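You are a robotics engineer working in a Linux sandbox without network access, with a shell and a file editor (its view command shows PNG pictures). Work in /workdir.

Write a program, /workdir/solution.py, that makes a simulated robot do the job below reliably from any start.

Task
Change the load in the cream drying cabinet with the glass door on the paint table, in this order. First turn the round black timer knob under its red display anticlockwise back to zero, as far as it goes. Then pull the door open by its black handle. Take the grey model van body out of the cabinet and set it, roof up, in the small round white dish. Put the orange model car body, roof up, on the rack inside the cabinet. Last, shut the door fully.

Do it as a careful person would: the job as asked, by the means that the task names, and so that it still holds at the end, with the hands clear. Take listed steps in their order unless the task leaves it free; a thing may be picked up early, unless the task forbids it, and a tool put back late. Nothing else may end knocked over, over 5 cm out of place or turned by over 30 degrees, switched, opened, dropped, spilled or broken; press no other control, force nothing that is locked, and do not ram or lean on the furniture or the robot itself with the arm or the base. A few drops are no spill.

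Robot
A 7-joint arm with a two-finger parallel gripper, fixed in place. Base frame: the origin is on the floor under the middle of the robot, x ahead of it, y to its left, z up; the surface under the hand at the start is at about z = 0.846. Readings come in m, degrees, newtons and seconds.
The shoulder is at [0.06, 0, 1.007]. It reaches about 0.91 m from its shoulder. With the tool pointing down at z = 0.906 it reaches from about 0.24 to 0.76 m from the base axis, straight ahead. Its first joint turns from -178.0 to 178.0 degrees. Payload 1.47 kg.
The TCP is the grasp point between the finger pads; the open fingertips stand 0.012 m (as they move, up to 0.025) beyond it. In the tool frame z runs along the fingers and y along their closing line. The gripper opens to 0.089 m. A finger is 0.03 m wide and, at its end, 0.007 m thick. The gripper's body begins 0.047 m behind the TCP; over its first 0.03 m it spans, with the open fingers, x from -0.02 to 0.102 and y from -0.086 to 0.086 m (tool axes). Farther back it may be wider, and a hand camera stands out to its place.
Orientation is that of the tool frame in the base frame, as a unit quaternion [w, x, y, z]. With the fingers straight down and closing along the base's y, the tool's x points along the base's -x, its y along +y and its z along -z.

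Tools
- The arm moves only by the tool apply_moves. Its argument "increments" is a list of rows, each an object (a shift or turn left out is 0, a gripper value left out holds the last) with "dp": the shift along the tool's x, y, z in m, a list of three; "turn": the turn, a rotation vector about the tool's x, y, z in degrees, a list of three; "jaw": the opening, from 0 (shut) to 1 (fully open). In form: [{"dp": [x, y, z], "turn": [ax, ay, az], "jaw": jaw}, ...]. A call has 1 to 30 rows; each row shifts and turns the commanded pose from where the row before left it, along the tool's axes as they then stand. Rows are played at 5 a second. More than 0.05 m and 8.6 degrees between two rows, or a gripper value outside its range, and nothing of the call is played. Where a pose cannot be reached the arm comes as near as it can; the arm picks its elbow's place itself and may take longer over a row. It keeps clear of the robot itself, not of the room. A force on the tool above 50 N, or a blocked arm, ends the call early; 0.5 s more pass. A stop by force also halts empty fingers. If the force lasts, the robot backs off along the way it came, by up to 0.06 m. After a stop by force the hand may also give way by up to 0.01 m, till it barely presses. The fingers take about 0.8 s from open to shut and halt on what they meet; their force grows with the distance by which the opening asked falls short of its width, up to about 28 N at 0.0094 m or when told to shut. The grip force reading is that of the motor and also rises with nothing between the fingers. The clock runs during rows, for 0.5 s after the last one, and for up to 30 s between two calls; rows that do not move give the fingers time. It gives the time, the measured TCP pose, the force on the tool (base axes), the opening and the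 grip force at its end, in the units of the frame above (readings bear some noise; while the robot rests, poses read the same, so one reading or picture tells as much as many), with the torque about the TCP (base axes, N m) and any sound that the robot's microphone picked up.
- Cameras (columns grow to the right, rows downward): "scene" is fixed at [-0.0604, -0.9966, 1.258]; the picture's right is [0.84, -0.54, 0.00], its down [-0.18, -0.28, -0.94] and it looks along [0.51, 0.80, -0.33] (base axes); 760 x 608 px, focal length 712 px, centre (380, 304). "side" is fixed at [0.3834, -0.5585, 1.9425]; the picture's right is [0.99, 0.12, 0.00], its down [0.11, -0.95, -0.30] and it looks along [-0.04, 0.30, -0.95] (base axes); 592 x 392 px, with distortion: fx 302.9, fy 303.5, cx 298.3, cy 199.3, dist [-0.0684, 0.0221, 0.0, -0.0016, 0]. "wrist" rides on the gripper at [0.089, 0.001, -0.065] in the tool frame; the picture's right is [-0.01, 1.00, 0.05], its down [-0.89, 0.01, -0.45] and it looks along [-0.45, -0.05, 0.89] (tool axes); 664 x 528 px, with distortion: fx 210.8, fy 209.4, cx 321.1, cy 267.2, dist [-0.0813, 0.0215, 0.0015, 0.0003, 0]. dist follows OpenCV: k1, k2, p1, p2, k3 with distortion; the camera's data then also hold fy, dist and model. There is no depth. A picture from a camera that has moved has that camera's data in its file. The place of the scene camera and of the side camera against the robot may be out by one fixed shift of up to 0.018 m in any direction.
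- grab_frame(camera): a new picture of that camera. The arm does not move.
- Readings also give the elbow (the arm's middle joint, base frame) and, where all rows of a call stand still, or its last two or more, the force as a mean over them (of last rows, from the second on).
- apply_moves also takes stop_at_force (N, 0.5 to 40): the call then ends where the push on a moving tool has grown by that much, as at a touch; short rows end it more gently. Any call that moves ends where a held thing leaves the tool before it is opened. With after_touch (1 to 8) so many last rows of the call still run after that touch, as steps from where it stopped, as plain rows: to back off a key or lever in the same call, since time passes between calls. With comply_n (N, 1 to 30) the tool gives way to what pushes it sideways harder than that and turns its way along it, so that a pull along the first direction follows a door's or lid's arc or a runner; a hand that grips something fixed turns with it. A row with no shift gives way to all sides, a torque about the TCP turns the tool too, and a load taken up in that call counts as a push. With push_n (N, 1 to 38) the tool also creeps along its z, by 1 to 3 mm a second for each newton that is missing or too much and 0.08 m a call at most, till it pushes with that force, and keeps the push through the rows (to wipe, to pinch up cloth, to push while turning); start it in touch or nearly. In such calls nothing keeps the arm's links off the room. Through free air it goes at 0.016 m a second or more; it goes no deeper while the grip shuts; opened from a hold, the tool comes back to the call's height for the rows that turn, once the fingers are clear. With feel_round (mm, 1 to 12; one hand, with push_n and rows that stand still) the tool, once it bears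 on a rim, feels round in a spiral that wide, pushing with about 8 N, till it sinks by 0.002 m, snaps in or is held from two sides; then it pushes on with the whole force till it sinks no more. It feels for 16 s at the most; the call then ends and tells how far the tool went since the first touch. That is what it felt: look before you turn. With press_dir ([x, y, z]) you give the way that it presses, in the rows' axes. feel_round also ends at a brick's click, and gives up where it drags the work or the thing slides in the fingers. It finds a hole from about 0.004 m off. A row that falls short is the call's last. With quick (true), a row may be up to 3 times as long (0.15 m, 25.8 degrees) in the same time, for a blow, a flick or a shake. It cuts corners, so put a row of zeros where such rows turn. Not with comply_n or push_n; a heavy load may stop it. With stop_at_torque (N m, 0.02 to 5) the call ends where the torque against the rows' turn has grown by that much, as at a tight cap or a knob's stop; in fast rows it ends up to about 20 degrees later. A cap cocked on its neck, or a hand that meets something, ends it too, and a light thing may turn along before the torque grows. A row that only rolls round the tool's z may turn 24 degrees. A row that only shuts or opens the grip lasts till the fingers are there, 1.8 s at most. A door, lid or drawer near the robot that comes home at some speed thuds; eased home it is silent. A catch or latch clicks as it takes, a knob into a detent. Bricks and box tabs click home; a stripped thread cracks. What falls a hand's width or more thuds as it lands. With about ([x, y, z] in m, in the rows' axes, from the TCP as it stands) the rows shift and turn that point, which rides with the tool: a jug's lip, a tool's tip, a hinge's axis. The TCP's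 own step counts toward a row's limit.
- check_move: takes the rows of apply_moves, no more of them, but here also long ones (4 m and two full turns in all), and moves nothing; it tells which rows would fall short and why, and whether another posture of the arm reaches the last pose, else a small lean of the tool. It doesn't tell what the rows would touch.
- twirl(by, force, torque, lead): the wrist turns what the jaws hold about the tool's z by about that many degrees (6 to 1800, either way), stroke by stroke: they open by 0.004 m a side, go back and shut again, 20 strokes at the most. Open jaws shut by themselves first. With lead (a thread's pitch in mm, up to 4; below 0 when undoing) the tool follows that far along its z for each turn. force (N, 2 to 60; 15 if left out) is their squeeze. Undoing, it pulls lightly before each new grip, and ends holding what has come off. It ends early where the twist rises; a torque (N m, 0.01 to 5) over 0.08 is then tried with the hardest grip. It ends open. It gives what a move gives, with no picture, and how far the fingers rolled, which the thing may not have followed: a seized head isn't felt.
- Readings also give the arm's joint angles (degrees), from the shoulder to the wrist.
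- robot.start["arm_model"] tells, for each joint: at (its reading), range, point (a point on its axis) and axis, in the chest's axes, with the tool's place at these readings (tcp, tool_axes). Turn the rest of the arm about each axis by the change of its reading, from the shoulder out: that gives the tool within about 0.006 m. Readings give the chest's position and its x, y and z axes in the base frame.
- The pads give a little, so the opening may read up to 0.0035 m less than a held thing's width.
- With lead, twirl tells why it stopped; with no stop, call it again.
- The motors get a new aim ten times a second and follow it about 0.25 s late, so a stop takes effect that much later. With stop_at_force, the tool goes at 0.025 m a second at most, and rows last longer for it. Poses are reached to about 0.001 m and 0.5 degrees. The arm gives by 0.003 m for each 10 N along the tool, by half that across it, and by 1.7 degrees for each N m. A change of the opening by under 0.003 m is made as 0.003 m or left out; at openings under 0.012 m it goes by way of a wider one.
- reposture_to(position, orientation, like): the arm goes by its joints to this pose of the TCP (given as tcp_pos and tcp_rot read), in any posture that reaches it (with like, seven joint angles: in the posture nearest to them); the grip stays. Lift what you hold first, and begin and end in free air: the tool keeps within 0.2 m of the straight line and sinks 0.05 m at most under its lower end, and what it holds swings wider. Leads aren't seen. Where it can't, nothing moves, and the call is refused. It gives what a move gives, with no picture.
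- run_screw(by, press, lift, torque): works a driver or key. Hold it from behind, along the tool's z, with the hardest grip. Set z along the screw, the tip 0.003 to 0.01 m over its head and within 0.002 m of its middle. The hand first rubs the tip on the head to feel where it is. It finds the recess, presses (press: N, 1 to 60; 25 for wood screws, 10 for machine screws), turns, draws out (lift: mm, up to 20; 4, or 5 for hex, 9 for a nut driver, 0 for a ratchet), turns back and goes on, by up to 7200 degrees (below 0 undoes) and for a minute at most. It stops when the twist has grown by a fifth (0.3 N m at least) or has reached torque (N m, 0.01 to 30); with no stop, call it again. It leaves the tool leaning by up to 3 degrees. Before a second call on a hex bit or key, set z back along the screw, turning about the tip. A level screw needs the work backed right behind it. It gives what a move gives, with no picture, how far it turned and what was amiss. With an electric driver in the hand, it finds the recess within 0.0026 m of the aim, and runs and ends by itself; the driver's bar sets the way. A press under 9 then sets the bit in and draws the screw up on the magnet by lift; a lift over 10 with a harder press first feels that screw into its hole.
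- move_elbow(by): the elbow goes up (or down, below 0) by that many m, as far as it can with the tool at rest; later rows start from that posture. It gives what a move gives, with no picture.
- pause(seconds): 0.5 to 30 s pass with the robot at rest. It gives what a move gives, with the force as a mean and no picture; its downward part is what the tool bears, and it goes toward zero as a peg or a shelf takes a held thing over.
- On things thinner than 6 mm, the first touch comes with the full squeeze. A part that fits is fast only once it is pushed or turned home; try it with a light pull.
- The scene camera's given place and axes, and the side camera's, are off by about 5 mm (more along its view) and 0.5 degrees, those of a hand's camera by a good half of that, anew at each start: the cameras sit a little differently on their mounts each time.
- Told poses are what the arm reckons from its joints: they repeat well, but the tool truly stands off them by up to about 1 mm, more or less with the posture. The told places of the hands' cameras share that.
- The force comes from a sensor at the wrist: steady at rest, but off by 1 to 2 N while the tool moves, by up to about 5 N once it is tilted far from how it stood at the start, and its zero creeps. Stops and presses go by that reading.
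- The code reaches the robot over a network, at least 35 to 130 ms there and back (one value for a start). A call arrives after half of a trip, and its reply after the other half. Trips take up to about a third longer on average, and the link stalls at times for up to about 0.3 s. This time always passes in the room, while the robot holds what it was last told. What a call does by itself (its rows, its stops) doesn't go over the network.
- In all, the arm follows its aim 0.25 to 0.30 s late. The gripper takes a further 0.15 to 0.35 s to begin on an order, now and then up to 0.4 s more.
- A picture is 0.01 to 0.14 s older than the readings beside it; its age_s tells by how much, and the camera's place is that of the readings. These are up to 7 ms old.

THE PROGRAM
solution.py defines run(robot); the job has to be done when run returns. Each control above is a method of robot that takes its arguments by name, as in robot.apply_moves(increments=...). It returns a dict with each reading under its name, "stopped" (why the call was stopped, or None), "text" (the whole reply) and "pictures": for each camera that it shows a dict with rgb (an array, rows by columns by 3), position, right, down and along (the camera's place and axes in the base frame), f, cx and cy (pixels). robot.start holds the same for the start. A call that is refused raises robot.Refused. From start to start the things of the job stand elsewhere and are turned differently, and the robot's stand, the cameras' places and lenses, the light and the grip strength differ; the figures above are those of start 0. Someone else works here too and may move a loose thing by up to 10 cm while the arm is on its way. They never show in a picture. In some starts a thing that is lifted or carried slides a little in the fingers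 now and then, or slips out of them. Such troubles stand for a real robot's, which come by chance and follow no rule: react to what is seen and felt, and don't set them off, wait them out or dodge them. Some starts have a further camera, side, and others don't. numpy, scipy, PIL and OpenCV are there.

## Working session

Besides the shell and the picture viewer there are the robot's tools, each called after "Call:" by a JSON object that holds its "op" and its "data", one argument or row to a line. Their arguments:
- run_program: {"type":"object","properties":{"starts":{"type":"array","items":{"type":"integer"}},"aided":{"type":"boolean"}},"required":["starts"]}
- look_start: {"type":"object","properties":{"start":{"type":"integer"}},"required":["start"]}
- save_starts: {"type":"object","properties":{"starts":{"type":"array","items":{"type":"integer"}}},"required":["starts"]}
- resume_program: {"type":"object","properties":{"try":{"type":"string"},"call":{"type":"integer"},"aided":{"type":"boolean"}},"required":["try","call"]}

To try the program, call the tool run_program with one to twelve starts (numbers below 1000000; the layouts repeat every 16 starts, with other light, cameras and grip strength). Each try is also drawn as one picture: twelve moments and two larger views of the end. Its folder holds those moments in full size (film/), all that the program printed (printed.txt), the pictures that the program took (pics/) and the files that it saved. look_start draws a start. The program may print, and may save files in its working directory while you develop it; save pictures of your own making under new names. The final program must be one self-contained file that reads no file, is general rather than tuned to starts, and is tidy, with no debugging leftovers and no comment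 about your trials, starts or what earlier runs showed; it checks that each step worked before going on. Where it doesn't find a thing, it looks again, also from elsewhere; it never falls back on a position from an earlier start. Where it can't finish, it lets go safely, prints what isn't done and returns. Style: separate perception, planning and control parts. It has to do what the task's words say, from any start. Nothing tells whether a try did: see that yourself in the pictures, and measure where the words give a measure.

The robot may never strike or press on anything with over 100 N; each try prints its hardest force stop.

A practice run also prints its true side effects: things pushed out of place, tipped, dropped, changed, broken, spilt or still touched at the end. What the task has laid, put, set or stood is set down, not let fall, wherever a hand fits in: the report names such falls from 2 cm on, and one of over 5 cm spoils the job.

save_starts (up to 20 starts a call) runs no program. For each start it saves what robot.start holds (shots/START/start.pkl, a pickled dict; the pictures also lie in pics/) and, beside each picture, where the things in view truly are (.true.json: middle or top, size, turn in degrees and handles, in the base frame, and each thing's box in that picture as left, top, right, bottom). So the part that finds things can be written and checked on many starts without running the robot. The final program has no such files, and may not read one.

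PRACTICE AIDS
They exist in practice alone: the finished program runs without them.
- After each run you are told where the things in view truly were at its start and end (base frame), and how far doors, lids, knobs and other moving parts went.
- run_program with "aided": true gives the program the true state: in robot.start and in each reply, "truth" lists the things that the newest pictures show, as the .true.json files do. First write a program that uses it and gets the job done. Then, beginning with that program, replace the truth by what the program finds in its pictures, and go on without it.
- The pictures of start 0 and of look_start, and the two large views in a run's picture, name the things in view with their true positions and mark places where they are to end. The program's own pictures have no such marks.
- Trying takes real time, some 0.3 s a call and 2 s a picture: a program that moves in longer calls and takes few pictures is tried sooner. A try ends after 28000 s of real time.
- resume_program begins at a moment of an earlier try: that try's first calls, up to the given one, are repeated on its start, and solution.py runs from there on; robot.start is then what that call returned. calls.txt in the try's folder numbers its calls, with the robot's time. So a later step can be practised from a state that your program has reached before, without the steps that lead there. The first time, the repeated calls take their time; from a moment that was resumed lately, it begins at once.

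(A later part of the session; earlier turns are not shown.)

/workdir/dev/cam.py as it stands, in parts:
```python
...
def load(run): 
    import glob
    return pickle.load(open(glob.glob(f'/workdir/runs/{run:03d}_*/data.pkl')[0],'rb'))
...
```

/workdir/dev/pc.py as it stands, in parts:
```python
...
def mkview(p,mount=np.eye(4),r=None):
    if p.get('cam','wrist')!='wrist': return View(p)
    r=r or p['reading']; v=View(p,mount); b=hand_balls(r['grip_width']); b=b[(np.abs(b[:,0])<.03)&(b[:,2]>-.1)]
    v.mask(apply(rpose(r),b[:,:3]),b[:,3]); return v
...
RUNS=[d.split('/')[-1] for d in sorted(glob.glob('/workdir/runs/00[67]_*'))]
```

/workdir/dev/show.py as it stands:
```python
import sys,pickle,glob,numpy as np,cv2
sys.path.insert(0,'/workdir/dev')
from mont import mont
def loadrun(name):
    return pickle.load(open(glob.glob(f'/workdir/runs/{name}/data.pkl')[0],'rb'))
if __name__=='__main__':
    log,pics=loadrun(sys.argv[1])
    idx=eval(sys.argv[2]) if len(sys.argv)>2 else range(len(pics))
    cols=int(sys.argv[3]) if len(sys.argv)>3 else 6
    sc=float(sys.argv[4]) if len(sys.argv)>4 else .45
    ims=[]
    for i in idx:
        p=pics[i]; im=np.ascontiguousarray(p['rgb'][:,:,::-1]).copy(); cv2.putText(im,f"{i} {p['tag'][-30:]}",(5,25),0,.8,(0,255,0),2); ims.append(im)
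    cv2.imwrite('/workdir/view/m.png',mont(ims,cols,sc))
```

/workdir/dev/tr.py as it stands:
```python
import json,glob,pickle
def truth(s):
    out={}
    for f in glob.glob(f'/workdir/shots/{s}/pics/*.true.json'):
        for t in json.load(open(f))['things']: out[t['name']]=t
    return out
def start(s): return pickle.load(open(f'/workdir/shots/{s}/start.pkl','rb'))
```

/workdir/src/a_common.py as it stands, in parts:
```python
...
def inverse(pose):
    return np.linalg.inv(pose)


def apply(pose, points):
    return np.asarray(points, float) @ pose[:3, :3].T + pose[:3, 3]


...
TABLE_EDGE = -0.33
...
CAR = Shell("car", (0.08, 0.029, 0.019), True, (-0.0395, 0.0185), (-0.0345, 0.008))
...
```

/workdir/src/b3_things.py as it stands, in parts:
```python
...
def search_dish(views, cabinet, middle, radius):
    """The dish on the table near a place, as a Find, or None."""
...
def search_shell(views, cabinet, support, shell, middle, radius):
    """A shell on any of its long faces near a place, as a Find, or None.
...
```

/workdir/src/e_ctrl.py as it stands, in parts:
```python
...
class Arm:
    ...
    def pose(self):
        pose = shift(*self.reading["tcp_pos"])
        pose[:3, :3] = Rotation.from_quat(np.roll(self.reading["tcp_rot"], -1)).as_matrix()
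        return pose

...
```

View /workdir/view/m.png

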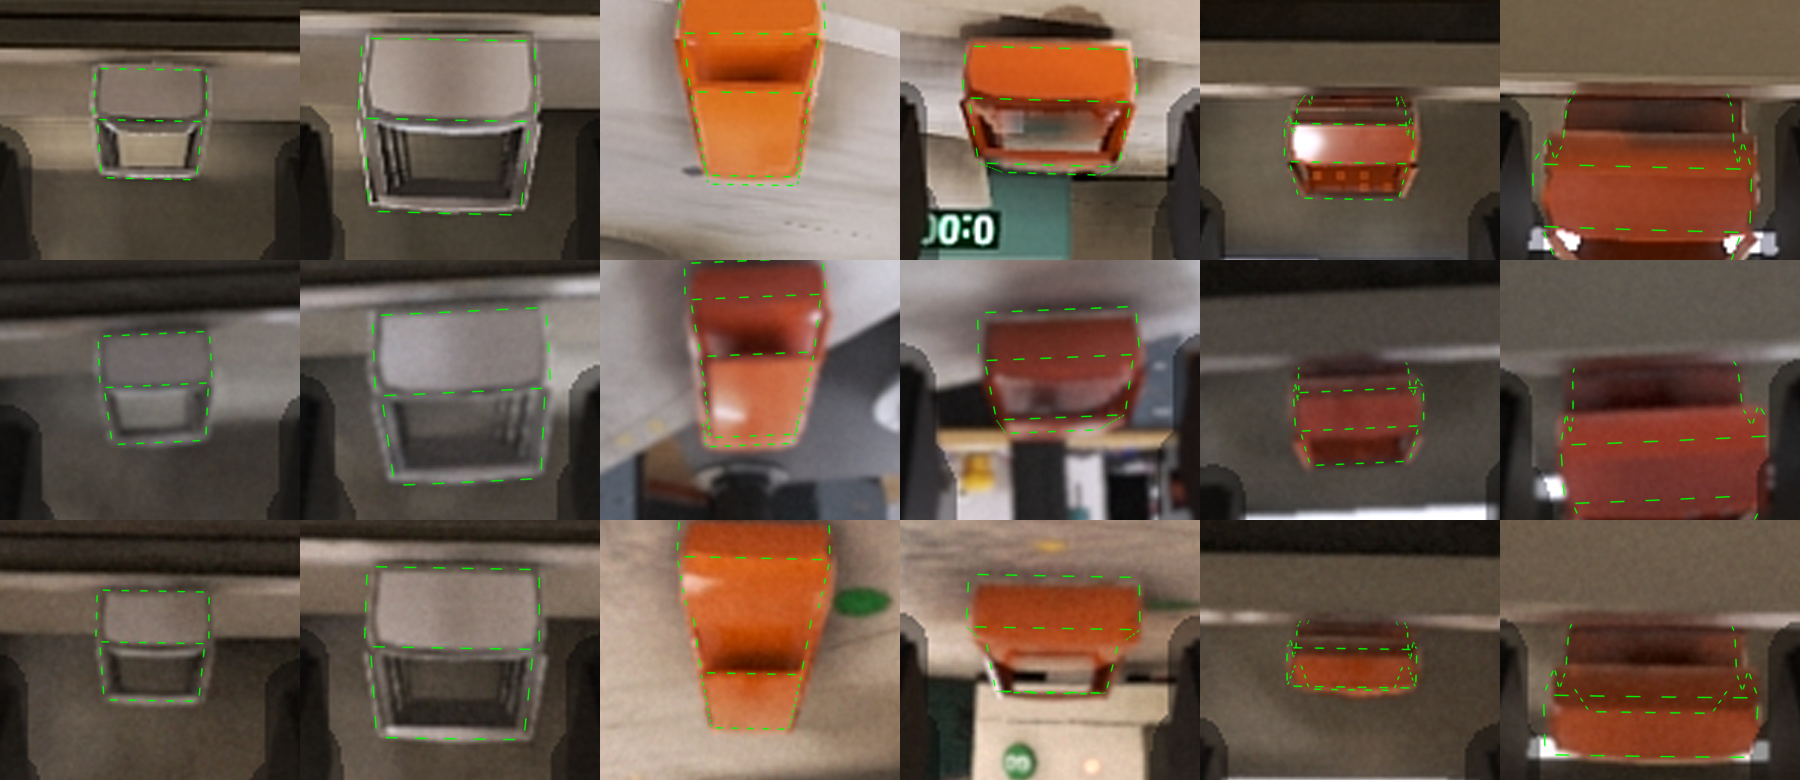

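```bash
cd /workdir/dev; export OMP_NUM_THREADS=1; cat > p15.py <<'EOF'
from pc import *
H=set()
for r in RUNS:
    log,pics=loadrun(r); out=[]
    for name,k,L in log:
        if 'heard' in L: H.add(str(L['heard'])[:60])
        if 'comply_n' in k or k.get('stop_at_force')==15: out.append('%s%.0f%s%s'%('C' if 'comply_n' in k else 'P',np.linalg.norm(L['contact_force']),'S'*bool(L['stopped']),'c'*('heard' in L)))
    print(r[-8:],*out,end=' | ')
print(list(H)[:5]); print([L['text'] for n,k,L in log if k.get('stop_at_force')==15][-1]); print([ (list(L),L['text']) for n,k,L in log if n=='pause'][-1])
G=pickle.load(open('glances.pkl','rb')); out=[]
for g in G:
    if 'van' in g['tag'] and 'carry' in g['tag']:
        d=apply(inverse(g['cab']),g['T']['decal dish']['centre']); f=search_dish([mkview(g['pic'],g['mount'])],g['cab'],d+.012,.13); out.append('%.2f/%.1f'%(f.rating,1e3*np.linalg.norm(f.pose[:2,3]-g['T']['decal dish']['centre'][:2])))
print('hover',*out); TABLE_EDGE=-.45
for r in RUNS:
    gs=[g for g in G if g['run']==r and g['tag']=='survey' and g['pic']['cam']=='wrist']; g=gs[-1]; V=[mkview(x['pic'],x['mount']) for x in gs]; t=time.time()
    f=search_dish(V,g['cab'],(-.17,0),.5); c=search_shell(V,g['cab'],lambda x,y:np.where(x<0,0,np.nan),CAR,(-.17,0),.5)
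    print(len(V),'%.2f/%.1f'%(f.rating,1e3*np.linalg.norm(f.pose[:2,3]-g['T']['decal dish']['centre'][:2])),'%.2f/%.1f %d'%(c.rating,1e3*np.linalg.norm(c.pose[:2,3]-g['T']['wagon body shell']['centre'][:2]),c.pose[2,2]+.01),'%.1fs'%(time.time()-t),end=' | ')
EOF
python p15.py
```

```text
6_start0 C6 C7 C7 C6 P4Sc | _start15 C6 C3 P2Sc | 6_start2 C2 C3 P5Sc | 6_start5 C4 | start100 C2 C3 C2 P1Sc | start102 C5 C1 P4Sc | start103 C4 C5 C5 P7Sc | start104 C1 C0 C1 P3Sc | start105 C4 C4 C3 P6Sc | start108 C1 | start109 C5 | start110 C2 C3 P5Sc | _start97 C4 C2 P4Sc | _start99 C3 C3 P6Sc | ['click']
t: 363.8
tcp_pos: [0.5816, 0.2137, 0.9833]
tcp_rot: [0.254, -0.355, 0.894, 0.101]
contact_force: [-4.2, -1.8, 3.7]
ft_torque: [0.02, 0.13, -0.02]
grip_width: 0.0099
finger_force: 27.8
joint angles: [121.1, -71.5, -76.3, 119.1, -78.7, 62.7, -157.8]
elbow: [0.2449, -0.208, 1.1118]
joints allow a turn about the tool's z of: [360.0, -10.0]
chest position: [-0.0002, -0.0002, 1.007]
chest axes: [[1.0, 0.0, 0.0002], [0.0, 1.0, 0.0001], [-0.0002, -0.0001, 1.0]]
heard: click
stopped in row 14: the force on the tool changed by as much as was asked; the commanded pose now lies on the row's line, as far along as the tool got
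(['stopped', 'text', 't', 'tcp_pos', 'tcp_rot', 'contact_force', 'mean force', 'ft_torque', 'grip_width', 'finger_force', 'joint angles', 'elbow', 'chest position', 'chest axes', 'truth'], 't: 368.3\ntcp_pos: [0.5425, 0.1767, 0.9916]\ntcp_rot: [0.259, -0.354, 0.893, 0.103]\ncontact_force: [-0.5, -0.3, -0.1]\nmean force: [-0.41, -0.28, 0.0]\nft_torque: [0.05, -0.04, 0.0]\ngrip_width: 0.0317\nfinger_force: 0.0\njoint angles: [109.9, -73.3, -71.0, 128.6, -76.3, 63.2, -158.9]\nelbow: [0.2009, -0.2421, 1.1072]\nchest position: [0.0, -0.0001, 1.007]\nchest axes: [[1.0, 0.0, 0.0], [0.0, 1.0, 0.0], [0.0, 0.0, 1.0]]')
hover 0.96/2.3 0.98/3.2 0.96/3.9 1.01/2.1 0.98/2.1 0.92/4.0 1.01/2.9 1.17/3.6 1.21/3.1 1.11/2.5 0.84/1.7 1.01/0.5 0.85/2.9
2 1.41/1.6 0.92/1.7 1 0.7s | 2 1.27/0.4 0.73/1.3 1 0.7s | 2 1.71/0.7 0.92/0.6 1 0.7s | 2 1.72/0.8 1.15/0.8 1 0.7s | 2 1.21/0.6 0.89/1.3 0 0.6s | 2 1.59/2.1 1.16/0.7 1 0.6s | 2 1.62/0.4 0.87/0.5 1 0.7s | 2 1.11/1.2 0.84/1.1 1 0.7s | 2 1.61/1.3 0.92/0.3 1 0.7s | 2 1.16/1.5 0.92/0.8 1 0.7s | 2 1.72/0.7 1.05/0.1 1 0.6s | 2 1.52/0.5 0.90/1.2 1 0.7s | 2 1.29/0.3 0.98/0.9 1 0.7s | 2 1.54/0.3 0.70/1.1 1 0.6s | 
```

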